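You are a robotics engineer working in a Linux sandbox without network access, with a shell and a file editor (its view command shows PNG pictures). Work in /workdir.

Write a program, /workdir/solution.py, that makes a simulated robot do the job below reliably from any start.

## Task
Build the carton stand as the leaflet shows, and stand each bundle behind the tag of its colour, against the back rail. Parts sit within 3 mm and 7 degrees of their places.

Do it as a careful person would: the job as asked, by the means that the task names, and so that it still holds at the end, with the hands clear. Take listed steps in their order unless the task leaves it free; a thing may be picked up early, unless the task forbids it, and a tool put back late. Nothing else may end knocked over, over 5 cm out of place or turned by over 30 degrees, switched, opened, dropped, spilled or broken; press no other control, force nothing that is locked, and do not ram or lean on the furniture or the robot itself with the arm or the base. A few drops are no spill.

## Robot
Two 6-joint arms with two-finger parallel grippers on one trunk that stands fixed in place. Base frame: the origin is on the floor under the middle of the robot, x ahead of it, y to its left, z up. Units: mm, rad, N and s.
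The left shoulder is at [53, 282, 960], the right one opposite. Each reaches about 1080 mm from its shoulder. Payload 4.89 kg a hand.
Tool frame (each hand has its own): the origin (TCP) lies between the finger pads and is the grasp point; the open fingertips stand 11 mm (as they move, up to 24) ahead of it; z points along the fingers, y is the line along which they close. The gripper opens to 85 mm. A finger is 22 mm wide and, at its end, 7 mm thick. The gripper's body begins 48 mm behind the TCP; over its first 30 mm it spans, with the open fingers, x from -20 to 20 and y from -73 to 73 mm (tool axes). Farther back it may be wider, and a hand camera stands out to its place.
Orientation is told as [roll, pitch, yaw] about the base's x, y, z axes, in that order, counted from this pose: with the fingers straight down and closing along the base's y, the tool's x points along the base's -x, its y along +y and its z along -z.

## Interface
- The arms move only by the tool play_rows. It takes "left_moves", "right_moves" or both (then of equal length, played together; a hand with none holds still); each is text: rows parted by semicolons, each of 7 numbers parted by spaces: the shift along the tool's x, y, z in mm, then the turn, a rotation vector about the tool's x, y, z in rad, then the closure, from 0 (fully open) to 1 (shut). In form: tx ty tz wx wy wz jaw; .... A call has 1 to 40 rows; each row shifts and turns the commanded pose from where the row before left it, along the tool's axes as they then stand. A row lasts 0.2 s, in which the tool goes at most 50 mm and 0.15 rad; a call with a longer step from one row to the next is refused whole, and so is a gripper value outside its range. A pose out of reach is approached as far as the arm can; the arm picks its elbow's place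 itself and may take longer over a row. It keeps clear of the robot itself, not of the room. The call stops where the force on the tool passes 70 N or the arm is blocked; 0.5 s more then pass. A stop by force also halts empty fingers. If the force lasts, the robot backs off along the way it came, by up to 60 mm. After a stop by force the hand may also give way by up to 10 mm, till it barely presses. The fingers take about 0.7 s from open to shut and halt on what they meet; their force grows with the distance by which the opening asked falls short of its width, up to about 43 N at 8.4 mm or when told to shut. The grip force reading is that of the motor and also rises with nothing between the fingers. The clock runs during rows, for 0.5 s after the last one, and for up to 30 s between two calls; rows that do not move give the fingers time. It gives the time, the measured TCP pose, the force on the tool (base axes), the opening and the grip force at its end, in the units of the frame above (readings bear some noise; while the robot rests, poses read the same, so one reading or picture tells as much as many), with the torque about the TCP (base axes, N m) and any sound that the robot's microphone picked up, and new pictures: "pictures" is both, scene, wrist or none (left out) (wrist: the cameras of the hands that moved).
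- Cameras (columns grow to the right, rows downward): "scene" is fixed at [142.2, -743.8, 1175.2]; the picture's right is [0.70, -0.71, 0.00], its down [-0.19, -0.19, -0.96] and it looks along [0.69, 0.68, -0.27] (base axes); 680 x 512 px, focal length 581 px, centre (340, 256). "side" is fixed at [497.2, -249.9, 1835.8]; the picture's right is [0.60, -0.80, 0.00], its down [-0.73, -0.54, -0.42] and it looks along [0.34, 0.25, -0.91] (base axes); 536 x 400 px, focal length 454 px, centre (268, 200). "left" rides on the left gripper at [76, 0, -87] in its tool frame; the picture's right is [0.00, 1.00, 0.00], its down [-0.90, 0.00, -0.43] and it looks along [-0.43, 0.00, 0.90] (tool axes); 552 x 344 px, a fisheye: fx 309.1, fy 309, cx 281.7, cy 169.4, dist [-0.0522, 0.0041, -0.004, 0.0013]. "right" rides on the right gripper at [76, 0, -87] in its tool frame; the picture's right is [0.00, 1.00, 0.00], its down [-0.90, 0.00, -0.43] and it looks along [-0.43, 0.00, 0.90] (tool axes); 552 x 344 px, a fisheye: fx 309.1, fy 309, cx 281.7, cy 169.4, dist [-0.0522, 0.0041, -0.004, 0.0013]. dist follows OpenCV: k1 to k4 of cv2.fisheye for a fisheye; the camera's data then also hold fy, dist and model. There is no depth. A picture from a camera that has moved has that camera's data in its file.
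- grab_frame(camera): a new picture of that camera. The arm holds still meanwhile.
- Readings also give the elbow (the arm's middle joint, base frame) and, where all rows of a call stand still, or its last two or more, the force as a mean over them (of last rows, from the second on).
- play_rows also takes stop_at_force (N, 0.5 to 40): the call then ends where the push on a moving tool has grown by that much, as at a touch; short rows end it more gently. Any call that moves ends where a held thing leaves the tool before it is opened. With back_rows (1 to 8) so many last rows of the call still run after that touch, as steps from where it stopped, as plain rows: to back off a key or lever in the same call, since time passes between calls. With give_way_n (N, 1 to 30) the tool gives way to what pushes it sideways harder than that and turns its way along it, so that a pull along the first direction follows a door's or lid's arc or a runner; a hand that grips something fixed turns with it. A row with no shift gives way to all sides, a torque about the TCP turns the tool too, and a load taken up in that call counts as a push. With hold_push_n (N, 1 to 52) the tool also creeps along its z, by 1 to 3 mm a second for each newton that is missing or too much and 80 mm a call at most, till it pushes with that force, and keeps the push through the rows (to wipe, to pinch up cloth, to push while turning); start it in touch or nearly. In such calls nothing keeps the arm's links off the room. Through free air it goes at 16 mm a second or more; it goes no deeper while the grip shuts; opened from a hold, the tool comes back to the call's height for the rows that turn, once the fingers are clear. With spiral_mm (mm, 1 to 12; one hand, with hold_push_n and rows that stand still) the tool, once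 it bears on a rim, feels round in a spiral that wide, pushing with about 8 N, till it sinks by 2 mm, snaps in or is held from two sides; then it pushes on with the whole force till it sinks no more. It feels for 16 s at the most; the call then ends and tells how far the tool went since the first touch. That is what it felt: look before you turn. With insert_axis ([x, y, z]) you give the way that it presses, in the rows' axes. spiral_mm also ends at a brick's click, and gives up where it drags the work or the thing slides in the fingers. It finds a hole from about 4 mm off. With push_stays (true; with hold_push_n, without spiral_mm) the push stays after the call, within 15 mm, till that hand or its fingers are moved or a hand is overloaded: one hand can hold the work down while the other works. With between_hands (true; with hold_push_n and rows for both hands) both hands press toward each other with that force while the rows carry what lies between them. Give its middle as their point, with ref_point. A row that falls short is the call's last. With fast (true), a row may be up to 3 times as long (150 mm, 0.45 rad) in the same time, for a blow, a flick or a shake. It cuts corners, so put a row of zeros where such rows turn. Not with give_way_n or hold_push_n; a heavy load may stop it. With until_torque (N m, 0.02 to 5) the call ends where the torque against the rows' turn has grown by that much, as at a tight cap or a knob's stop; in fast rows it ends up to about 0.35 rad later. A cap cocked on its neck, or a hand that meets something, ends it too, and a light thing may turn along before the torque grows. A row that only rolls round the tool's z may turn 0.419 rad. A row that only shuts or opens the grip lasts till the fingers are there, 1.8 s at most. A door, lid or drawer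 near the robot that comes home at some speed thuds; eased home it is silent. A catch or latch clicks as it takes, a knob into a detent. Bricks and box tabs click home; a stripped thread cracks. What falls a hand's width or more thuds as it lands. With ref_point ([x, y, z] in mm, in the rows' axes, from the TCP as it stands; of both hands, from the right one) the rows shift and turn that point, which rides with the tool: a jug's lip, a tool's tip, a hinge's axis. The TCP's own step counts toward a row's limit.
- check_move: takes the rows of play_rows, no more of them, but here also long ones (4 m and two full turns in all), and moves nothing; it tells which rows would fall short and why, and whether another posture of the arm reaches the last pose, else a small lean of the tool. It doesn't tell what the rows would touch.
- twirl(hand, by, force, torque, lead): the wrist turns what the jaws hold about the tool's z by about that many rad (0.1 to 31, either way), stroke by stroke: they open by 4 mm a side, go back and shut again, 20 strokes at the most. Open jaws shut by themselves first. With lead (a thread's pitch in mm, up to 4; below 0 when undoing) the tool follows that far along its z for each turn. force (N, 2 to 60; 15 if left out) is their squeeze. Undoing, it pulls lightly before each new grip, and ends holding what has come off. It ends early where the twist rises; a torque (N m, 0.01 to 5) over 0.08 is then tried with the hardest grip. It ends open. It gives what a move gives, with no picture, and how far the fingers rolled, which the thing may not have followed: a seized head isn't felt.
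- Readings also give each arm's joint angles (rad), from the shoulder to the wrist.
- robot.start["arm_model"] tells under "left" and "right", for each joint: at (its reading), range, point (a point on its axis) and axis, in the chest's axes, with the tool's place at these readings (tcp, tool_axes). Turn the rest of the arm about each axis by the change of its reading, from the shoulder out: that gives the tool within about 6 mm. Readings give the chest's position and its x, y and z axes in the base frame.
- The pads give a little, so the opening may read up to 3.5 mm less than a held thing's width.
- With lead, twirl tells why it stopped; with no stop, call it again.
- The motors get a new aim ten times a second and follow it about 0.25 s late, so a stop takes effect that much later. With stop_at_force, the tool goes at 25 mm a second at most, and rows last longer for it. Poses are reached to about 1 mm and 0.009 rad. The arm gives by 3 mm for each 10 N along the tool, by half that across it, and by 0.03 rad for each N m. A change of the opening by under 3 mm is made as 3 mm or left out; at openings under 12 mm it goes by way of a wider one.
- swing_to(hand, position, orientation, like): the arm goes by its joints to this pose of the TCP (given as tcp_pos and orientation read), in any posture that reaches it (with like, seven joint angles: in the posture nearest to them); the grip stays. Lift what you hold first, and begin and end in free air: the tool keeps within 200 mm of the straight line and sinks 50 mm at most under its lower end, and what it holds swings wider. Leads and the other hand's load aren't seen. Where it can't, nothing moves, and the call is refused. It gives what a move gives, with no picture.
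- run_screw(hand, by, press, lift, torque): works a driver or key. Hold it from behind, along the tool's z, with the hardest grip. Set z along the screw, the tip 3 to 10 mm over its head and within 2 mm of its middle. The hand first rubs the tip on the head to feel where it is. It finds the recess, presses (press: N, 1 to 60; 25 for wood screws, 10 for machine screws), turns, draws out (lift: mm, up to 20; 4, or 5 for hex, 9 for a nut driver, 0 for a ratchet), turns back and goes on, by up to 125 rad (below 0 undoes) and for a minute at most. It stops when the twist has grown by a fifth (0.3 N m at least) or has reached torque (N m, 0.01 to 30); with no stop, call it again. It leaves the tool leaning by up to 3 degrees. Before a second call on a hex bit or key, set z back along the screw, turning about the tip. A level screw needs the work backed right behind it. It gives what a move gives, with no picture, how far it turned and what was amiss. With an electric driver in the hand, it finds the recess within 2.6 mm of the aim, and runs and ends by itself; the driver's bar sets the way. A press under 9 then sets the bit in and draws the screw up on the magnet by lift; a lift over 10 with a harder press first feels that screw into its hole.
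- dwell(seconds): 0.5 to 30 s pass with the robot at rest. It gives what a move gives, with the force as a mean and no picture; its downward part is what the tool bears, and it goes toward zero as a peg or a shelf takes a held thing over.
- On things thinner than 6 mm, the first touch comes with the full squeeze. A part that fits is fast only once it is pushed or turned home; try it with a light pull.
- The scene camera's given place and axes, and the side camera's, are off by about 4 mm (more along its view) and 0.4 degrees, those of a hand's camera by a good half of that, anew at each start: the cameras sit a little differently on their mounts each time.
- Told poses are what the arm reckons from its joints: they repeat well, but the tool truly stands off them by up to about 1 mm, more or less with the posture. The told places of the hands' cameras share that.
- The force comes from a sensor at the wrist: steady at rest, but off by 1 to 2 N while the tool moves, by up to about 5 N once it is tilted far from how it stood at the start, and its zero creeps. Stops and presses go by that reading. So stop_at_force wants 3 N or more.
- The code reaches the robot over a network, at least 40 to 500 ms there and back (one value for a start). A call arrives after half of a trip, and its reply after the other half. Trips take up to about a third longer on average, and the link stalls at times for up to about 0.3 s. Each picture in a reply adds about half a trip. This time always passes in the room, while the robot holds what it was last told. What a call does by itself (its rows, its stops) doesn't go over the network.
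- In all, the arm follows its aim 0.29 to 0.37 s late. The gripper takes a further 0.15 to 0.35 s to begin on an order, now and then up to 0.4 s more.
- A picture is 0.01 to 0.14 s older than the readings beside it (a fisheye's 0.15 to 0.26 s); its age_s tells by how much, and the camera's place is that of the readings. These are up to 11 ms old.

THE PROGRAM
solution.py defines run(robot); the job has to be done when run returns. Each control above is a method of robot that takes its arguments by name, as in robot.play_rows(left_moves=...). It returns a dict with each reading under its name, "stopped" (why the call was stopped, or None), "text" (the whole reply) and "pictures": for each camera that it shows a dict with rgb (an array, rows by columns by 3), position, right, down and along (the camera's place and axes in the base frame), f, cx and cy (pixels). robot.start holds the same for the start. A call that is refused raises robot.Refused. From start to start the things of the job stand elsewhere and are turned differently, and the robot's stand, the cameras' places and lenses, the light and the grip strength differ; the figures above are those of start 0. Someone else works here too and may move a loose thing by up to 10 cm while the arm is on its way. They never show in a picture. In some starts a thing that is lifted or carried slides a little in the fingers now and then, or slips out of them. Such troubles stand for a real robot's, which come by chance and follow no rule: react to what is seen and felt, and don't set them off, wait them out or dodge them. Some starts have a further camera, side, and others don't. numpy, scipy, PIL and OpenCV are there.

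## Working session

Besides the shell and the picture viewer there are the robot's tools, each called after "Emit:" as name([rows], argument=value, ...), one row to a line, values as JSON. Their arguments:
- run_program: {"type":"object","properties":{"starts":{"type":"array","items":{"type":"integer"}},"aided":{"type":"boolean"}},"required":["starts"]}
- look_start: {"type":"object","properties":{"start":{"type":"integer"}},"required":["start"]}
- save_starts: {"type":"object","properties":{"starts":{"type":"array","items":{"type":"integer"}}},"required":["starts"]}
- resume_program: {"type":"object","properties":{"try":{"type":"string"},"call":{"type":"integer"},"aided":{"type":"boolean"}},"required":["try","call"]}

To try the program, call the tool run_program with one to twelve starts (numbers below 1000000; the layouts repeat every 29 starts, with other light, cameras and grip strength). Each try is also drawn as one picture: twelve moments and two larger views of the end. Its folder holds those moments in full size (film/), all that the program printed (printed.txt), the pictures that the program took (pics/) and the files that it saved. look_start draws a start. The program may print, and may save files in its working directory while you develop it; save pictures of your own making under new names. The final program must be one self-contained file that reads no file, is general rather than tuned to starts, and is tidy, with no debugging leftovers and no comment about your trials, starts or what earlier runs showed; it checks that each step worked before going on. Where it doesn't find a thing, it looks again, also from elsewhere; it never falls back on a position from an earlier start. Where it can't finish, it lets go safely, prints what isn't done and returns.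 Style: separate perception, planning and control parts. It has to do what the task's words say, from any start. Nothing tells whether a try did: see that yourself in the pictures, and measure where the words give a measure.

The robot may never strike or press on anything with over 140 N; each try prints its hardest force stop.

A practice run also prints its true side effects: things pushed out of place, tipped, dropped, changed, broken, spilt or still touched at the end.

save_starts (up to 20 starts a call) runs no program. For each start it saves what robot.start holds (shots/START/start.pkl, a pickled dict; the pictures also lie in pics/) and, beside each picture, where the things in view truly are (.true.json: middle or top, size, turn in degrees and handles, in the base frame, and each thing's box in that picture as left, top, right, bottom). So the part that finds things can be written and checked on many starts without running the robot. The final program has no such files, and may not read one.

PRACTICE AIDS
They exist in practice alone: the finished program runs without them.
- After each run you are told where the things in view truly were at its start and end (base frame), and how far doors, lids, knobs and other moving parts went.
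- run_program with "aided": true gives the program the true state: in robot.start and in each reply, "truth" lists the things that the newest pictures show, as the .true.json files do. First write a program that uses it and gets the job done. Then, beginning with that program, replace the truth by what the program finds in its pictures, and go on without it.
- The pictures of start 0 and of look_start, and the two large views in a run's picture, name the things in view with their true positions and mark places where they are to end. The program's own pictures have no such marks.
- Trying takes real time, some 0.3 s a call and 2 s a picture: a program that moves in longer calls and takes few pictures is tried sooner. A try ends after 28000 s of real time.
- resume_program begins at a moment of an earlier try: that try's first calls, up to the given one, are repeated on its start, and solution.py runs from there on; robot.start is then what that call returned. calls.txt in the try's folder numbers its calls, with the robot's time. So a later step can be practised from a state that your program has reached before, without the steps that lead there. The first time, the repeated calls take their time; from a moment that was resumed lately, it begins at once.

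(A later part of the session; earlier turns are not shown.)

Emit:
run_program(starts=[0,1,2,3,4,5])

```text
start 0: the program ran to its end; ended at 742 s after 316 calls; force stops 0; side effects: none; picture: runs/011_start0/film.png
truly, at the start (base frame, mm): stand base middle [898.0, -81.0, 778.0], turned -88.0 degrees; wire hoop middle [905.0, 279.0, 805.0], turned -88.0 degrees; wire hoop middle [907.0, 234.0, 805.0], turned -88.0 degrees; wire hoop middle [909.0, 189.0, 805.0], turned -88.0 degrees; wire hoop middle [910.0, 144.0, 805.0], turned -88.0 degrees; wire hoop middle [912.0, 99.0, 805.0], turned -88.0 degrees; back rail middle [733.0, -87.0, 772.0], turned -88.0 degrees; green size tag middle [780.0, 152.0, 787.0], turned -88.0 degrees; green-banded bundle middle [897.0, -323.0, 808.0], turned -88.0 degrees; blue size tag middle [775.0, 280.0, 787.0], turned -88.0 degrees; blue-banded bundle middle [901.0, -455.0, 813.0], turned -88.0 degrees; orange size tag middle [782.0, 88.0, 787.0], turned -88.0 degrees; orange-banded bundle middle [894.0, -257.0, 819.0], turned -88.0 degrees; red size tag middle [778.0, 216.0, 787.0], turned -88.0 degrees; red-banded bundle middle [899.0, -389.0, 826.0], turned -88.0 degrees; tag holder middle [779.0, 184.0, 767.0], turned -88.0 degrees
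truly, at the end (base frame, mm): stand base middle [896.0, -80.0, 778.0], turned -87.0 degrees; wire hoop middle [917.0, 26.0, 803.0], turned -87.0 degrees; wire hoop middle [919.0, -26.0, 803.0], turned -87.0 degrees; wire hoop middle [922.0, -81.0, 803.0], turned -87.0 degrees; wire hoop middle [924.0, -130.0, 803.0], turned -87.0 degrees; wire hoop middle [927.0, -182.0, 803.0], turned -87.0 degrees; back rail middle [1009.0, -74.0, 794.0], turned -87.0 degrees; green size tag middle [786.0, -7.0, 785.0], turned -88.0 degrees; green-banded bundle middle [932.0, 0.0, 830.0], turned -87.0 degrees; blue size tag middle [789.0, -58.0, 785.0], turned -89.0 degrees; blue-banded bundle middle [925.0, -51.0, 835.0], turned -87.0 degrees; orange size tag middle [792.0, -111.0, 785.0], turned -88.0 degrees; orange-banded bundle middle [918.0, -105.0, 841.0], turned -88.0 degrees; red size tag middle [794.0, -162.0, 785.0], turned -87.0 degrees; red-banded bundle middle [910.0, -158.0, 848.0], turned -87.0 degrees; tag holder middle [779.0, 184.0, 767.0], turned -88.0 degrees
 0.16 0.14 0.22]
[301   706s]    play right 12 {'stop_at_force': 6} at [ 883.8 -454.9  868.1] err [-0.49  0.42  0.49  0.17  0.04 -0.07] F [-0.6 -0.9  1. ] gap 52.1 0.0  
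[302   708s]    play right 3  at [ 883.7 -454.9  868.2] err [-0.59  0.42  0.59  0.17  0.04 -0.07] F [-0.6 -0.6  0.8] gap 33.5 20.7  
[303   710s]    play right 6  at [ 884.  -454.8  887.9] err [-0.29  0.52  0.29  0.17  0.09 -0.07] F [-0.8 -0.4 -0.8] gap 33.5 20.6  
[303   710s] PUT  blue bundle   right cost 16.7 site [-16.   0.  98.] w33 tilt 10 roll  -14/  13 str 690/791 room 1.5/1.5 open 38/38 lean 0 cpu 31
[304   717s]    play right 31  at [907.3 -52.4 970.6] err [-0.92  0.35  0.4   0.21  0.35  0.21] F [-0.6 -0.2  0.7] gap 33.5 20.5  
[305   719s]    play left 5  at [909.4  88.9 977.4] err [-0.17  0.02 -0.52  0.   -0.16 -0.05] F [-1.  -0.3  0.2] gap 24.0 0.1  
[307   719s]    fit base yellow [306, 307] sup 0.95 n 44 moved [ 0.39  0.25 -0.13  0.01 -0.02  0.08] sd [0.84 0.63 0.81 0.3  0.33 0.21]
[307   719s]    fit bundle blue [306, 307] sup 1.00 n 186 moved [ 0.64 -0.08  0.47 -0.25 -0.02 -0.01] sd [0.56 0.6  0.47 0.27 0.15 0.18]
[308   724s]    play right 19 {'stop_at_force': 5} at [903.  -52.6 891.8] err [-0.9   0.51  0.19 -0.13 -0.22  0.1 ] F [-0.7 -0.1 -0.2] gap 33.5 20.6  
[309   726s]    play right 6 {'stop_at_force': 4} at [907.5 -52.6 890.9] err [-0.89  0.29 -0.71 -0.13 -0.22  0.1 ] F [-0.6 -0.4  0. ] gap 33.5 21.0  
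[310   728s]    play right 5 {'stop_at_force': 5} at [907.5 -52.7 890.2] err [-0.89  0.19  2.09 -0.14 -0.1   0.1 ] F [ 0.7 -0.1  4. ] gap 33.5 20.1  
[311   731s]    play right 3  at [907.4 -52.7 890.3] err [-0.99  0.19  2.19 -0.14 -0.1   0.1 ] F [-0.3 -0.6  0.6] gap 39.2 0.0  
[312   734s]    play right 9  at [899.  -53.2 936.5] err [-0.75  0.24 -0.85 -0.14 -0.1   0.1 ] F [-0.4  0.2 -0.4] gap 39.2 0.0  
[314   734s]    fit base yellow [313, 314] sup 0.93 n 46 moved [-0.16 -0.12 -0.   -0.08  0.01 -0.04] sd [0.81 0.62 0.76 0.28 0.32 0.21]
[314   734s]    fit bundle blue [313, 314] sup 1.00 n 124 moved [-1.1  -0.04  0.73 -0.13  0.11  0.06] sd [0.91 1.47 0.63 0.79 0.31 0.23]
[314   734s] SEAT blue bundle [-0.95  0.15  0.77 -0.05  0.1   0.1 ] base [896.91 -79.65 780.65  -0.     0.     2.77]
[315   738s]    play left 16  at [ 500.1  336.3 1039.2] err [ 0.1   0.3   0.55 -0.    0.17  0.29] F [-1.  -0.8  0.6] gap 24.0 0.0  
[316   742s]    play right 16  at [ 498.7 -335.3 1037.6] err [-1.3   0.7  -1.05 -0.   -0.17 -0.29] F [0.  0.  0.6] gap 39.2 0.1  
[316   742s] END cpu 31

start 1: the program ran to its end; ended at 701 s after 293 calls; force stops 0; side effects: fs flats green is still touched; picture: runs/011_start1/film.png
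truly, at the start (base frame, mm): stand base middle [835.0, -120.0, 778.0], turned -90.0 degrees; wire hoop middle [855.0, 240.0, 805.0], turned -90.0 degrees; wire hoop middle [855.0, 195.0, 805.0], turned -90.0 degrees; wire hoop middle [855.0, 150.0, 805.0], turned -90.0 degrees; wire hoop middle [855.0, 105.0, 805.0], turned -90.0 degrees; wire hoop middle [855.0, 60.0, 805.0], turned -90.0 degrees; back rail middle [670.0, -56.0, 772.0], turned -91.0 degrees; green size tag middle [725.0, 117.0, 787.0], turned -90.0 degrees; green-banded bundle middle [825.0, -361.0, 808.0], turned -90.0 degrees; blue size tag middle [725.0, 245.0, 787.0], turned -90.0 degrees; blue-banded bundle middle [825.0, -493.0, 813.0], turned -90.0 degrees; orange size tag middle [725.0, 53.0, 787.0], turned -90.0 degrees; orange-banded bundle middle [825.0, -295.0, 819.0], turned -90.0 degrees; red size tag middle [725.0, 181.0, 787.0], turned -90.0 degrees; red-banded bundle middle [825.0, -427.0, 826.0], turned -90.0 degrees; stand board middle [805.0, -120.0, 754.0], turned -90.0 degrees
truly, at the end (base frame, mm): stand base middle [835.0, -120.0, 778.0], turned -90.0 degrees; wire hoop middle [860.0, -16.0, 803.0], turned -90.0 degrees; wire hoop middle [860.0, -68.0, 803.0], turned -89.0 degrees; wire hoop middle [860.0, -120.0, 803.0], turned -89.0 degrees; wire hoop middle [860.0, -172.0, 803.0], turned -90.0 degrees; wire hoop middle [861.0, -224.0, 803.0], turned -90.0 degrees; back rail middle [948.0, -120.0, 794.0], turned -90.0 degrees; green size tag middle [729.0, -42.0, 785.0], turned -91.0 degrees; green-banded bundle middle [876.0, -42.0, 910.0], turned -90.0 degrees; blue size tag middle [729.0, -95.0, 785.0], turned -90.0 degrees; blue-banded bundle middle [825.0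, -493.0, 813.0], turned -90.0 degrees; orange size tag middle [729.0, -146.0, 785.0], turned -89.0 degrees; orange-banded bundle middle [856.0, -146.0, 841.0], turned -90.0 degrees; red size tag middle [729.0, -198.0, 785.0], turned -89.0 degrees; red-banded bundle middle [846.0, -198.0, 848.0], turned -90.0 degrees; hoop holder middle [855.0, 150.0, 773.0], turned -90.0 degrees
56  0.29 -0.17  0.   -0.02  0.  ] F [-1.3 -0.8 -0.7] gap 24.0 0.1  
[289   692s]    fit base yellow [289, 287, 285] sup 0.69 n 149 moved [-0.07 -0.04 -0.01  0.05  0.01 -0.1 ] sd [0.48 0.48 0.45 0.14 0.16 0.14]
[289   692s]    fit base yellow [289, 287, 285] sup 0.68 n 155 moved [-0.13 -0.    0.01  0.12  0.06 -0.12] sd [0.66 0.74 0.83 0.22 0.27 0.16]
[289   692s]    fit bundle blue [287, 289, 285] sup 0.99 n 157 moved [ 0.05 -0.02 -0.01 -0.01  0.01 -0.05] sd [0.61 0.74 0.44 0.17 0.15 0.52]
[289   692s] PART base [ 834.31 -119.93  779.31    0.      0.     -0.04]
[289   692s] PART hoop 1 [859.55 -16.29 758.62  -0.2    0.19  -0.16]
[289   692s] PART hoop 2 [859.38 -68.32 758.68  -0.25  -0.16   0.48]
[289   692s] PART hoop 3 [ 859.58 -120.29  758.93   -0.25   -0.03    0.38]
[289   692s] PART hoop 4 [ 859.77 -224.06  758.64   -0.09   -0.07    0.07]
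[289   692s] PART hoop 5 [ 859.53 -172.32  758.46   -0.25   -0.09   -0.16]
[289   692s] PART back rail [ 946.06 -120.44  779.32   -0.11   -0.41    0.11]
[289   692s] PART green tag [728.31 -42.02 758.78   1.11  -0.43  -0.6 ]
[289   692s] PART blue tag [728.55 -94.06 758.82  -0.42  -0.33   0.03]
[289   692s] PART orange tag [ 728.69 -145.42  758.78   -0.12   -0.1     0.83]
[289   692s] PART red tag [ 728.63 -197.66  758.21    0.12    0.15    0.92]
[289   692s] PART green bundle [875.59 -42.07 859.81   0.17  -0.11  -0.06]
[289   692s] PART blue bundle [ 824.59 -492.98  757.31   -0.      0.     -0.41]
[289   692s] PART orange bundle [ 855.35 -146.34  779.91   -0.02    0.02    0.11]
[289   692s] PART red bundle [ 844.52 -197.88  780.2    -0.24    0.24    0.22]
[289   692s] PUT  green bundle  right cost  2.9 site [ 0.  0. 87.] w33 tilt 10 roll   17/  17 str 780/762 room 8.6/8.6 open 51/51 lean 0 cpu 38
[290   694s]    play right 2  at [873.6 -41.9 959. ] err [ 0.52 -0.3   0.4   0.17 -0.11 -0.02] F [ 0.4  0.1 -1.4] gap 33.6 23.5  
[291   700s]    play left 23  at [890.8  99.1 974.5] err [ 0.36  0.62  0.31 -0.23 -0.02 -0.23] F [-0.9  2.   0.6] gap 24.0 0.1  
[293   700s]    fit base yellow [292, 293] sup 0.46 n 45 moved [ 0.52 -0.48  0.06  0.01  0.02  0.15] sd [1.28 0.65 0.84 0.31 0.33 0.32]
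[293   700s]    fit bundle green [292, 293] sup 1.00 n 183 moved [ 0.39 -0.34  0.49 -0.13  0.02  0.03] sd [0.53 0.62 0.49 0.31 0.13 0.14]
[293   700s] TROUBLE the green bundle was not seen over the base
Looking again: the green bundle was not seen over the base
Stopped: the green bundle was not seen over the base
[293   700s] END cpu 38

start 2: the program ran to its end; ended at 850 s after 388 calls; force stops 0; side effects: none; picture: runs/011_start2/film.png
truly, at the start (base frame, mm): stand base middle [849.0, -88.0, 778.0], turned -90.0 degrees; wire hoop middle [869.0, 272.0, 805.0], turned -90.0 degrees; wire hoop middle [869.0, 227.0, 805.0], turned -90.0 degrees; wire hoop middle [869.0, 182.0, 805.0], turned -90.0 degrees; wire hoop middle [869.0, 137.0, 805.0], turned -90.0 degrees; wire hoop middle [869.0, 92.0, 805.0], turned -90.0 degrees; back rail middle [684.0, -88.0, 772.0], turned -90.0 degrees; green size tag middle [739.0, 149.0, 787.0], turned -90.0 degrees; green-banded bundle middle [824.0, -343.0, 808.0], turned 93.0 degrees; blue size tag middle [739.0, 277.0, 787.0], turned -90.0 degrees; blue-banded bundle middle [838.0, -461.0, 813.0], turned -90.0 degrees; orange size tag middle [739.0, 85.0, 787.0], turned -90.0 degrees; orange-banded bundle middle [838.0, -263.0, 819.0], turned -90.0 degrees; red size tag middle [739.0, 213.0, 787.0], turned -90.0 degrees; red-banded bundle middle [838.0, -395.0, 826.0], turned -90.0 degrees; tag holder middle [739.0, 181.0, 767.0], turned -90.0 degrees
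truly, at the end (base frame, mm): stand base middle [849.0, -88.0, 778.0], turned -90.0 degrees; wire hoop middle [874.0, 16.0, 803.0], turned -90.0 degrees; wire hoop middle [874.0, -34.0, 803.0], turned -90.0 degrees; wire hoop middle [874.0, -88.0, 803.0], turned -90.0 degrees; wire hoop middle [874.0, -139.0, 803.0], turned -90.0 degrees; wire hoop middle [874.0, -191.0, 803.0], turned -90.0 degrees; back rail middle [961.0, -89.0, 794.0], turned -90.0 degrees; green size tag middle [743.0, -10.0, 785.0], turned -90.0 degrees; green-banded bundle middle [890.0, -9.0, 830.0], turned 90.0 degrees; blue size tag middle [742.0, -62.0, 785.0], turned -90.0 degrees; blue-banded bundle middle [880.0, -62.0, 835.0], turned -90.0 degrees; orange size tag middle [743.0, -114.0, 785.0], turned -90.0 degrees; orange-banded bundle middle [870.0, -114.0, 841.0], turned -90.0 degrees; red size tag middle [743.0, -166.0, 785.0], turned -91.0 degrees; red-banded bundle middle [860.0, -166.0, 848.0], turned -90.0 degrees; tag holder middle [739.0, 181.0, 767.0], turned -90.0 degrees
 
[373   817s]    play right 12 {'stop_at_force': 6} at [ 860.4 -163.3  922.9] err [ 0.23  0.25 -0.25  0.08  0.17  0.04] F [-0.5 -0.1  0.2] gap 41.3 0.0  
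[374   820s]    play right 3  at [ 860.4 -163.3  923.2] err [0.23 0.25 0.05 0.08 0.06 0.04] F [-0.5  0.  -0.4] gap 33.5 20.7  
[375   824s]    play right 17  at [ 860.5 -164.4 1002.7] err [ 0.33 -0.85 -0.45  0.08  0.06  0.04] F [-0.3  0.  -1.7] gap 33.5 20.6  
[375   824s] PUT  red bundle    right cost  8.5 site [  0.   0. 129.] w33 tilt  1 roll    8/   8 str 783/757 room 2.8/2.8 open 44/44 lean 0 cpu 44
[376   825s]    play right 2  at [ 860.5 -165.6 1002.1] err [ 0.51 -1.05 -0.51  0.09 -0.11 -0.02] F [-0.1  0.3 -1.9] gap 33.5 20.0  
[377   828s]    play left 6  at [ 860.4    1.1 1059.3] err [-0.08 -0.32 -0.21 -0.03  0.16 -0.09] F [-2.1 -0.4 -2.9] gap 24.0 0.1  
[379   828s]    fit base yellow [378, 379] sup 0.94 n 36 moved [-0.12  0.12  0.11  0.04  0.04 -0.01] sd [0.92 0.75 0.87 0.32 0.33 0.31]
[379   828s]    fit bundle red [378, 379] sup 0.99 n 210 moved [ 0.27 -0.86 -0.2  -0.85 -0.26  0.01] sd [0.55 0.82 0.49 0.34 0.13 0.24]
[380   833s]    play right 19 {'stop_at_force': 5} at [ 856.1 -166.6  925.1] err [-0.25 -0.76  0.25 -0.05 -0.06 -0.  ] F [-0.7 -0.2 -1.6] gap 33.5 20.4  
[381   835s]    play right 6 {'stop_at_force': 4} at [ 860.4 -166.9  925.5] err [-0.45 -1.06  0.65 -0.05 -0.06 -0.  ] F [-0.5 -0.1 -1.7] gap 33.5 19.9  
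[382   837s]    play right 5 {'stop_at_force': 5} at [ 860.  -166.4  923.2] err [-0.85 -0.56  1.85 -0.05 -0.24 -0.  ] F [-1.2 -0.2  0.3] gap 33.5 20.8  
[383   838s]    play right 3  at [ 860.  -166.   922.1] err [-0.85 -0.16  0.75 -0.28  0.16  0.  ] F [-1.  -0.1 -0.5] gap 44.3 0.2  
[384   841s]    play right 8  at [ 860.  -166.3  971.5] err [-0.9  -0.39  0.15 -0.28  0.16  0.  ] F [-0.8 -0.1 -0.8] gap 44.3 0.1  
[386   841s]    fit base yellow [385, 386] sup 0.96 n 52 moved [ 0.03 -0.31  0.2   0.05  0.03  0.06] sd [1.   0.63 0.87 0.31 0.32 0.22]
[386   841s]    fit bundle red [385, 386] sup 0.99 n 146 moved [ 0.02  0.1   0.41  0.38 -0.01 -0.05] sd [0.96 2.21 0.61 0.98 0.35 0.2 ]
[386   841s] SEAT red bundle [-0.09  0.4   0.28  0.33 -0.04 -0.1 ] base [849.18 -86.99 781.43   0.     0.     0.03]
[387   846s]    play left 18  at [ 499.7  335.3 1039.2] err [-0.3  -0.7  -0.23  0.11  0.    0.11] F [-0.5 -0.4 -0.1] gap 24.0 0.0  
[388   850s]    play right 14  at [ 499.3 -336.  1040.2] err [-0.7   0.    0.77 -0.29  0.23  0.  ] F [-0.4  0.  -0.2] gap 44.3 0.1  
[388   850s] END cpu 44

start 3: the program ran to its end; ended at 351 s after 193 calls; force stops 0; side effects: none; picture: runs/011_start3/film.png
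truly, at the start (base frame, mm): stand base middle [801.0, -32.0, 778.0], turned -89.0 degrees; wire hoop middle [817.0, 329.0, 805.0], turned -89.0 degrees; wire hoop middle [817.0, 284.0, 805.0], turned -89.0 degrees; wire hoop middle [818.0, 239.0, 805.0], turned -89.0 degrees; wire hoop middle [818.0, 194.0, 805.0], turned -89.0 degrees; wire hoop middle [819.0, 149.0, 805.0], turned -89.0 degrees; back rail middle [636.0, -33.0, 772.0], turned -89.0 degrees; green size tag middle [688.0, 204.0, 787.0], turned -89.0 degrees; green-banded bundle middle [793.0, -273.0, 808.0], turned -89.0 degrees; blue size tag middle [687.0, 332.0, 787.0], turned -89.0 degrees; blue-banded bundle middle [794.0, -405.0, 813.0], turned -89.0 degrees; orange size tag middle [689.0, 140.0, 787.0], turned -89.0 degrees; orange-banded bundle middle [792.0, -207.0, 819.0], turned -89.0 degrees; red size tag middle [688.0, 268.0, 787.0], turned -89.0 degrees; red-banded bundle middle [793.0, -339.0, 826.0], turned -89.0 degrees; tag holder middle [688.0, 236.0, 767.0], turned -89.0 degrees
truly, at the end (base frame, mm): stand base middle [801.0, -32.0, 778.0], turned -89.0 degrees; wire hoop middle [817.0, 329.0, 805.0], turned -89.0 degrees; wire hoop middle [817.0, 284.0, 805.0], turned -89.0 degrees; wire hoop middle [818.0, 239.0, 805.0], turned -89.0 degrees; wire hoop middle [818.0, 176.0, 822.0], turned -89.0 degrees; wire hoop middle [827.0, -135.0, 803.0], turned -89.0 degrees; back rail middle [636.0, -33.0, 772.0], turned -89.0 degrees; green size tag middle [688.0, 204.0, 787.0], turned -89.0 degrees; green-banded bundle middle [793.0, -273.0, 808.0], turned -89.0 degrees; blue size tag middle [687.0, 332.0, 787.0], turned -89.0 degrees; blue-banded bundle middle [794.0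, -405.0, 813.0], turned -89.0 degrees; orange size tag middle [689.0, 140.0, 787.0], turned -89.0 degrees; orange-banded bundle middle [792.0, -207.0, 819.0], turned -89.0 degrees; red size tag middle [688.0, 268.0, 787.0], turned -89.0 degrees; red-banded bundle middle [793.0, -339.0, 826.0], turned -89.0 degrees; tag holder middle [688.0, 236.0, 767.0], turned -89.0 degrees
0.02  0.06 -0.01] sd [0.42 0.49 0.35 0.16 0.16 0.23]
[193   351s]    fit hoop dark [189, 193, 183, 187] sup 0.79 n 270 moved [ 0.19 -0.11 -0.24 -0.01  0.02 -0.04] sd [0.44 0.5  0.36 0.16 0.16 0.26]
[193   351s]    fit hoop dark [189, 193, 183, 187] sup 0.83 n 258 moved [ 0.29 -0.17 -0.45 -0.06  0.06 -0.04] sd [0.56 0.71 0.46 0.31 0.28 0.28]
[193   351s]    fit hoop dark [193, 185, 183, 187] sup 0.89 n 271 moved [ 0.17 -0.   -0.03 -0.03  0.02  0.05] sd [0.46 0.46 0.38 0.16 0.16 0.22]
[193   351s]    fit rail grey [193, 187, 185, 191] sup 0.99 n 362 moved [-0.14 -0.05 -0.17  0.06  0.03 -0.07] sd [0.37 0.46 0.39 0.13 0.17 0.08]
[193   351s]    fit tag green [189, 185, 187, 183] sup 0.93 n 124 moved [ 0.09 -0.01  0.09  0.    0.02 -0.07] sd [0.4  0.51 0.45 0.17 0.17 0.56]
[193   351s]    fit tag blue [193, 183, 185, 187] sup 0.88 n 100 moved [-0.03 -0.15  0.16 -0.    0.02 -0.03] sd [0.44 0.54 0.46 0.17 0.17 0.57]
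[193   351s]    fit tag orange [191, 187, 185, 189] sup 0.95 n 133 moved [ 0.18 -0.05  0.06  0.    0.03 -0.11] sd [0.4  0.5  0.44 0.17 0.17 0.58]
[193   351s]    fit tag red [193, 183, 187, 185] sup 0.97 n 132 moved [ 0.18 -0.03  0.19 -0.    0.04 -0.08] sd [0.41 0.5  0.44 0.17 0.17 0.54]
[193   351s]    fit bundle green [185, 183, 191, 189] sup 0.82 n 136 moved [-0.41 -0.37 -0.1   0.03 -0.01 -0.09] sd [0.54 0.51 0.39 0.16 0.14 0.36]
[193   351s]    fit bundle blue [187, 191, 189, 193] sup 0.98 n 179 moved [-0.33 -0.06  0.04  0.02 -0.   -0.05] sd [0.56 0.53 0.4  0.13 0.12 0.18]
[193   351s]    fit bundle orange [193, 185, 183, 189] sup 0.98 n 533 moved [-0.44 -0.07 -0.14 -0.01  0.   -0.09] sd [0.42 0.44 0.34 0.12 0.1  0.13]
[193   351s]    fit bundle red [183, 191, 189, 193] sup 0.98 n 415 moved [-0.32 -0.16 -0.04 -0.05  0.02 -0.  ] sd [0.41 0.42 0.33 0.11 0.09 0.12]
[193   351s]    fit hoop dark [191, 193, 163, 161] sup 0.83 n 36 moved [-1.49  0.75 -0.09  0.1   0.    3.48] sd [4.99 0.85 1.   0.34 0.34 0.51]
[193   351s]    fit hoop dark [191, 193, 163, 161] sup 0.83 n 42 moved [-0.08  1.55 -0.03  0.01 -0.    3.31] sd [4.99 0.83 1.   0.33 0.34 0.53]
[193   351s]    fit hoop dark [159, 191, 163, 161] sup 0.56 n 77 moved [ 0.33 -0.06 -0.02  0.09  0.01  3.37] sd [4.43 0.77 1.   0.3  0.34 0.35]
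[193   351s]    fit hoop dark [193, 179, 163, 161] sup 0.68 n 48 moved [ 0.21  2.5  -0.02  0.03  0.    3.44] sd [4.98 0.87 1.   0.33 0.34 0.69]
[193   351s] TROUBLE not found: hoop 4
Looking again: not found: hoop 4
Stopped: not found: hoop 4
[193   351s] END cpu 35

start 4: the program ran to its end; ended at 609 s after 306 calls; force stops 0; side effects: none; picture: runs/011_start4/film.png
truly, at the start (base frame, mm): stand base middle [893.0, -82.0, 778.0], turned -89.0 degrees; wire hoop middle [906.0, 279.0, 805.0], turned -89.0 degrees; wire hoop middle [906.0, 234.0, 805.0], turned -89.0 degrees; wire hoop middle [907.0, 189.0, 805.0], turned -89.0 degrees; wire hoop middle [908.0, 144.0, 805.0], turned -89.0 degrees; wire hoop middle [909.0, 99.0, 805.0], turned -89.0 degrees; back rail middle [728.0, -85.0, 772.0], turned -89.0 degrees; green size tag middle [778.0, 153.0, 787.0], turned -89.0 degrees; green-banded bundle middle [888.0, -323.0, 808.0], turned -89.0 degrees; blue size tag middle [775.0, 281.0, 787.0], turned -89.0 degrees; blue-banded bundle middle [891.0, -455.0, 813.0], turned -89.0 degrees; orange size tag middle [780.0, 89.0, 787.0], turned -89.0 degrees; orange-banded bundle middle [887.0, -257.0, 819.0], turned -89.0 degrees; red size tag middle [777.0, 217.0, 787.0], turned -89.0 degrees; red-banded bundle middle [890.0, -389.0, 826.0], turned -89.0 degrees; tag holder middle [778.0, 185.0, 767.0], turned -89.0 degrees
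truly, at the end (base frame, mm): stand base middle [893.0, -82.0, 778.0], turned -89.0 degrees; wire hoop middle [916.0, 23.0, 803.0], turned -89.0 degrees; wire hoop middle [917.0, -29.0, 803.0], turned -89.0 degrees; wire hoop middle [918.0, -83.0, 803.0], turned -89.0 degrees; wire hoop middle [920.0, -133.0, 803.0], turned -89.0 degrees; wire hoop middle [921.0, -185.0, 803.0], turned -89.0 degrees; back rail middle [1006.0, -79.0, 794.0], turned -89.0 degrees; green size tag middle [778.0, 153.0, 787.0], turned -89.0 degrees; green-banded bundle middle [888.0, -323.0, 808.0], turned -89.0 degrees; blue size tag middle [775.0, 281.0, 787.0], turned -89.0 degrees; blue-banded bundle middle [891.0, -455.0, 813.0], turned -89.0 degrees; orange size tag middle [780.0, 89.0, 787.0], turned -89.0 degrees; orange-banded bundle middle [887.0, -257.0, 819.0], turned -89.0 degrees; red size tag middle [777.0, 217.0, 787.0], turned -89.0 degrees; red-banded bundle middle [890.0, -389.0, 826.0], turned -89.0 degrees; tag holder middle [778.0, 185.0, 767.0], turned -89.0 degrees
 703.6 -282.   977.4] err [-0.53 -0.23  0.81  0.11 -0.11  0.  ] F [-0.1  0.1  0.2] gap 29.3 0.1  
[299   599s]    play right 11  at [ 802.  -545.7  998.1] err [-0.5   0.08 -0.09 -0.05 -0.12  0.02] F [ 1.  -0.4  0.3] gap 29.3 0.0  
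[301   603s]    play left 13  at [805.9 -21.9 998.4] err [ 0.55 -0.13  0.21 -0.15 -0.02  0.2 ] F [-1.   0.7 -0.5] gap 23.9 0.0  
[303   606s]    play left 8  at [704.1 118.  976.5] err [-0.03 -0.23 -0.09  0.11 -0.11  0.11] F [-0.1 -0.3  0.1] gap 23.9 0.0  
[305   609s]    play left 11  at [802.9 382.5 997.5] err [ 0.4   0.26 -0.69  0.2  -0.14 -0.05] F [-1.2 -0.6 -0.3] gap 23.9 0.1  
[306   609s]    fit base yellow [302, 306, 298, 304] sup 0.72 n 400 moved [-0.18  0.03 -0.1   0.03 -0.04  0.03] sd [0.41 0.4  0.38 0.11 0.13 0.1 ]
[306   609s]    fit base yellow [302, 306, 298, 304] sup 0.94 n 400 moved [-0.18  0.05 -0.12  0.04 -0.09  0.04] sd [0.48 0.47 0.51 0.13 0.18 0.1 ]
[306   609s]    fit tag green [296, 306, 302, 304] sup 0.94 n 125 moved [ 0.03 -0.02  0.01 -0.    0.01 -0.1 ] sd [0.4  0.49 0.46 0.17 0.17 0.56]
[306   609s]    fit tag blue [300, 302, 304, 306] sup 0.96 n 98 moved [-0.03  0.02  0.02  0.    0.   -0.04] sd [0.44 0.54 0.46 0.17 0.17 0.58]
[306   609s]    fit tag orange [298, 306, 296, 304] sup 0.95 n 138 moved [-0.13  0.14  0.07 -0.01  0.02 -0.1 ] sd [0.4  0.48 0.44 0.17 0.17 0.57]
[306   609s]    fit tag red [300, 302, 306, 304] sup 0.95 n 132 moved [ 0.06  0.13  0.09 -0.    0.02 -0.21] sd [0.41 0.51 0.44 0.17 0.17 0.54]
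[306   609s]    fit bundle green [300, 302, 298, 296] sup 0.95 n 135 moved [-0.06 -0.05  0.02  0.    0.01  0.02] sd [0.52 0.48 0.37 0.16 0.14 0.35]
[306   609s]    fit bundle blue [306, 296, 298, 300] sup 0.99 n 190 moved [-0.05 -0.25  0.01 -0.06 -0.04 -0.28] sd [0.56 0.52 0.39 0.14 0.13 0.19]
[306   609s]    fit bundle orange [300, 304, 302, 296] sup 0.98 n 586 moved [-0.04  0.1   0.02 -0.   -0.02 -0.05] sd [0.41 0.42 0.33 0.11 0.1  0.12]
[306   609s]    fit bundle red [298, 302, 300, 296] sup 0.99 n 287 moved [ 0.14 -0.09 -0.07 -0.02 -0.03 -0.06] sd [0.43 0.43 0.35 0.14 0.11 0.18]
[306   609s]    fit rail grey [278, 280, 302, 296] sup 0.51 n 255 moved [ 1.45  0.08  0.42  0.04 -0.01  1.09] sd [1.49 1.07 0.94 0.32 0.34 0.49]
[306   609s]    fit rail grey [274, 280, 302, 296] sup 0.57 n 251 moved [ 0.18 -0.33  0.71 -0.02 -0.03  1.08] sd [1.2  0.84 0.83 0.32 0.34 0.47]
[306   609s] TROUBLE not found: back rail
Looking again: not found: back rail
Stopped: not found: back rail
[306   609s] END cpu 36

start 5: the program ran to its end; ended at 698 s after 306 calls; force stops 0; side effects: fs flats green is still touched; picture: runs/011_start5/film.png
truly, at the start (base frame, mm): stand base middle [835.0, -70.0, 778.0], turned -90.0 degrees; wire hoop middle [855.0, 290.0, 805.0], turned -90.0 degrees; wire hoop middle [855.0, 245.0, 805.0], turned -90.0 degrees; wire hoop middle [855.0, 200.0, 805.0], turned -90.0 degrees; wire hoop middle [855.0, 155.0, 805.0], turned -90.0 degrees; wire hoop middle [855.0, 110.0, 805.0], turned -90.0 degrees; back rail middle [670.0, -70.0, 772.0], turned -90.0 degrees; green size tag middle [725.0, 167.0, 787.0], turned -90.0 degrees; green-banded bundle middle [825.0, -311.0, 808.0], turned -90.0 degrees; blue size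 tag middle [725.0, 295.0, 787.0], turned -90.0 degrees; blue-banded bundle middle [825.0, -443.0, 813.0], turned -90.0 degrees; orange size tag middle [725.0, 103.0, 787.0], turned -90.0 degrees; orange-banded bundle middle [825.0, -245.0, 819.0], turned -90.0 degrees; red size tag middle [725.0, 231.0, 787.0], turned -90.0 degrees; red-banded bundle middle [825.0, -377.0, 826.0], turned -90.0 degrees; tag holder middle [725.0, 199.0, 767.0], turned -90.0 degrees
truly, at the end (base frame, mm): stand base middle [835.0, -70.0, 778.0], turned -90.0 degrees; wire hoop middle [861.0, 34.0, 803.0], turned -90.0 degrees; wire hoop middle [861.0, -18.0, 803.0], turned -90.0 degrees; wire hoop middle [861.0, -70.0, 803.0], turned -90.0 degrees; wire hoop middle [861.0, -123.0, 803.0], turned -90.0 degrees; wire hoop middle [860.0, -174.0, 803.0], turned -90.0 degrees; back rail middle [948.0, -71.0, 794.0], turned -90.0 degrees; green size tag middle [730.0, 8.0, 785.0], turned -90.0 degrees; green-banded bundle middle [876.0, 8.0, 910.0], turned -90.0 degrees; blue size tag middle [729.0, -44.0, 785.0], turned -90.0 degrees; blue-banded bundle middle [825.0, -443.0, 813.0], turned -90.0 degrees; orange size tag middle [729.0, -96.0, 785.0], turned -91.0 degrees; orange-banded bundle middle [856.0, -95.0, 841.0], turned -90.0 degrees; red size tag middle [729.0, -148.0, 785.0], turned -90.0 degrees; red-banded bundle middle [846.0, -148.0, 848.0], turned -90.0 degrees; hoop holder middle [855.0, 200.0, 773.0], turned -90.0 degrees
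t [597.1 209.9 998.1] err [ 0.17  0.09  0.28  0.1   0.03 -0.11] F [ 0.8 -0.8  0.8] gap 24.0 0.2  
[302   690s]    fit base yellow [302, 300, 298] sup 0.65 n 157 moved [-0.24 -0.16  0.03  0.   -0.02 -0.03] sd [0.47 0.49 0.46 0.16 0.16 0.15]
[302   690s]    fit base yellow [302, 300, 298] sup 0.65 n 176 moved [-0.37 -0.13  0.36  0.01 -0.12 -0.04] sd [0.65 0.73 0.82 0.23 0.27 0.16]
[302   690s]    fit bundle blue [300, 302, 298] sup 0.99 n 161 moved [-0.05 -0.07 -0.   -0.   -0.    0.03] sd [0.61 0.74 0.44 0.17 0.15 0.53]
[302   690s] PART base [834.95 -70.19 780.66  -0.    -0.    -0.02]
[302   690s] PART hoop 1 [860.4   34.14 760.16  -0.16   0.    -0.06]
[302   690s] PART hoop 2 [860.14 -70.34 759.92  -0.14   0.08  -0.08]
[302   690s] PART hoop 3 [860.22 -17.69 759.85   0.41   0.02   0.  ]
[302   690s] PART hoop 4 [ 860.4  -122.44  760.02    0.15    0.14    0.2 ]
[302   690s] PART hoop 5 [ 859.97 -174.31  760.09   -0.1    -0.23   -0.34]
[302   690s] PART back rail [946.33 -70.38 780.69  -0.02  -0.21   0.04]
[302   690s] PART green tag [729.18   7.93 759.95  -1.14   0.3    0.21]
[302   690s] PART blue tag [729.4  -44.11 760.21  -0.01  -0.08   0.2 ]
[302   690s] PART orange tag [729.16 -96.74 760.08  -0.57  -0.78  -0.23]
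[302   690s] PART red tag [ 729.72 -147.73  760.31   -1.03   -0.18    0.27]
[302   690s] PART green bundle [875.57   7.91 860.66  -0.     0.    -0.05]
[302   690s] PART blue bundle [ 824.28 -443.78  758.66   -0.     -0.     -0.26]
[302   690s] PART orange bundle [855.39 -94.64 781.13   0.09  -0.     0.03]
[302   690s] PART red bundle [ 845.53 -148.91  781.22   -0.3     0.13   -0.08]
[302   690s] PUT  green bundle  right cost  3.1 site [ 0.  0. 87.] w33 tilt 10 roll   20/  20 str 804/786 room 8.5/8.5 open 51/51 lean 0 cpu 35
[303   691s]    play right 2  at [873.6   8.3 959.8] err [ 0.19  0.11  0.    0.    0.   -0.03] F [-0.3  0.1 -1. ] gap 33.5 19.7  
[304   697s]    play left 23  at [890.8 148.8 975.7] err [ 0.23  0.37  0.57 -0.05 -0.1   0.16] F [ 1.2 -0.5  0.4] gap 24.0 0.1  
[306   697s]    fit base yellow [305, 306] sup 0.48 n 43 moved [ 0.81 -0.05  0.07  0.03  0.02  0.06] sd [1.34 0.66 0.85 0.31 0.33 0.37]
[306   697s]    fit bundle green [305, 306] sup 1.00 n 185 moved [ 0.85 -0.04 -0.14 -0.37 -0.22 -0.21] sd [0.54 0.62 0.5  0.31 0.14 0.14]
[306   697s] TROUBLE the green bundle was not seen over the base
Looking again: the green bundle was not seen over the base
Stopped: the green bundle was not seen over the base
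[306   697s] END cpu 36
```

```bash
cd /workdir; OMP_NUM_THREADS=1 python dev/fake.py 13 | cut -c1-170 | tail -42
```

```text
     watch [726.88  90.31 855.63] doubt 0.46 0.66 0.35
 222 hoop 1        left  cost  4.5 site [ 0.  0. 83.] w 6 tilt 10 roll    8/  75 str 652/776 room 9.2/9.2 open 24/24 lean 0 turn 89
 235 hoop 1        left  cost  4.4 site [ 0. -0. 83.] w 6 tilt 10 roll    8/  75 str 658/776 room 9.2/9.2 open 24/24 lean 0 turn 89
     watch [729.05  27.09 900.97] doubt 0.58 0.98 0.41
 256 back rail     left  cost  4.8 site [  0. -26.  21.] w18 tilt  0 roll   66/ -11 str 630/779 room 9.0/8.2 open 36/36 lean 0 turn 91
   park right None
 275 back rail     left  cost  4.5 site [  0. -26.  21.] w18 tilt  0 roll   66/ -11 str 633/779 room 8.2/8.2 open 36/36 lean 0 turn 91
     watch [834.13  13.35 933.  ] doubt 0.55 0.99 0.74
 297 green tag     left  cost  8.2 site [-0.  0. 41.] w34 tilt 10 roll   -2/-115 str 624/763 room 7.5/8.3 open 52/52 lean 0 turn 91
 309 green tag     left  cost  5.0 site [-0. -0. 41.] w34 tilt 10 roll   -2/-115 str 630/763 room 8.3/8.3 open 52/52 lean 0 turn 91
   park right None
     watch [ 734.47 -193.23 1014.73] doubt 1.22 4.68 0.95
 338 blue tag      left  cost 13.2 site [-0.  0. 41.] w34 tilt 20 roll    8/-112 str 656/784 room 7.5/2.0 open 52/39 lean 0 turn 91
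 352 blue tag      left  cost 14.4 site [ 0. -0. 41.] w34 tilt 20 roll    8/-112 str 662/784 room 2.0/2.0 open 39/39 lean 0 turn 91
     watch [745.37 -97.1  946.01] doubt 2.40 4.03 1.22
 377 orange tag    right cost 12.3 site [ 0.  0. 41.] w34 tilt 10 roll   36/ -81 str 774/781 room 9.0/2.0 open 52/39 lean 0 turn 91
   park left None
 396 orange tag    right cost 13.9 site [ 0.  0. 41.] w34 tilt 10 roll   36/ -81 str 778/781 room 2.0/2.0 open 39/39 lean 0 turn 91
     watch [869.41  28.56 928.49] doubt 1.00 3.69 0.73
 417 red tag       left  cost 26.9 site [ 0. -0. 41.] w 6 tilt 30 roll  107/ -26 str 559/789 room 9.0/5.5 open 24/17 lean 14 turn 92
 434 red tag       left  cost 26.9 site [-0.  0. 41.] w 6 tilt 30 roll  107/ -26 str 564/789 room 5.5/5.5 open 17/17 lean 14 turn 92
   park right None
     watch [ 949.78 -215.    914.19] doubt 0.91 2.48 1.05
 459 orange bundle left  cost  5.5 site [  0.   0. 109.] w34 tilt 20 roll  -30/  77 str 786/791 room 9.0/9.0 open 52/52 lean 0 turn 89
 471 orange bundle left  cost  5.0 site [ -0.  -0. 109.] w34 tilt 20 roll  -30/  77 str 789/791 room 9.0/9.0 open 52/52 lean 0 turn 89
     watch [ 867.2   -79.14 1006.49] doubt 0.33 0.87 0.90
 492 red bundle    left  cost 14.0 site [-15.   0. 123.] w34 tilt 50 roll  -31/  84 str 806/799 room 8.1/2.0 open 52/39 lean 0 turn 89
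   park right None
Looking again: the left arm has no clear way
 515 red bundle    left  cost 14.0 site [-15.   0. 123.] w34 tilt 50 roll  -31/  84 str 806/799 room 8.1/2.0 open 52/39 lean 0 turn 89
   park right None
Looking again: the left arm has no clear way
 533 red bundle    left  cost 14.0 site [-15.   0. 123.] w34 tilt 50 roll  -31/  84 str 806/799 room 8.1/2.0 open 52/39 lean 0 turn 89
   park right None
Looking again: the left arm has no clear way
 552 red bundle    left  cost 14.0 site [-15.   0. 123.] w34 tilt 50 roll  -31/  84 str 806/799 room 8.1/2.0 open 52/39 lean 0 turn 89
   park right None
Looking again: the left arm has no clear way
 570 red bundle    left  cost 14.0 site [-15.   0. 123.] w34 tilt 50 roll  -31/  84 str 806/799 room 8.1/2.0 open 52/39 lean 0 turn 89
   park right None
Looking again: the left arm has no clear way
13 TROUBLE the left arm has no clear way after ['orange bundle'] sim 572 calls 181 pics 96 parks 12 cpu 49 (np.float64(2.4), 'blue tag')
```

```bash
cd /workdir; ls; wc -l src/*.py
```

```text
dev
pics
runs
shots
solution.py
src
start0
  149 src/a_geometry.py
  170 src/b_kit.py
  130 src/c_robot.py
  410 src/d_perception.py
  281 src/e_planning.py
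   97 src/f_control.py
  263 src/g_job.py
 1500 total
```

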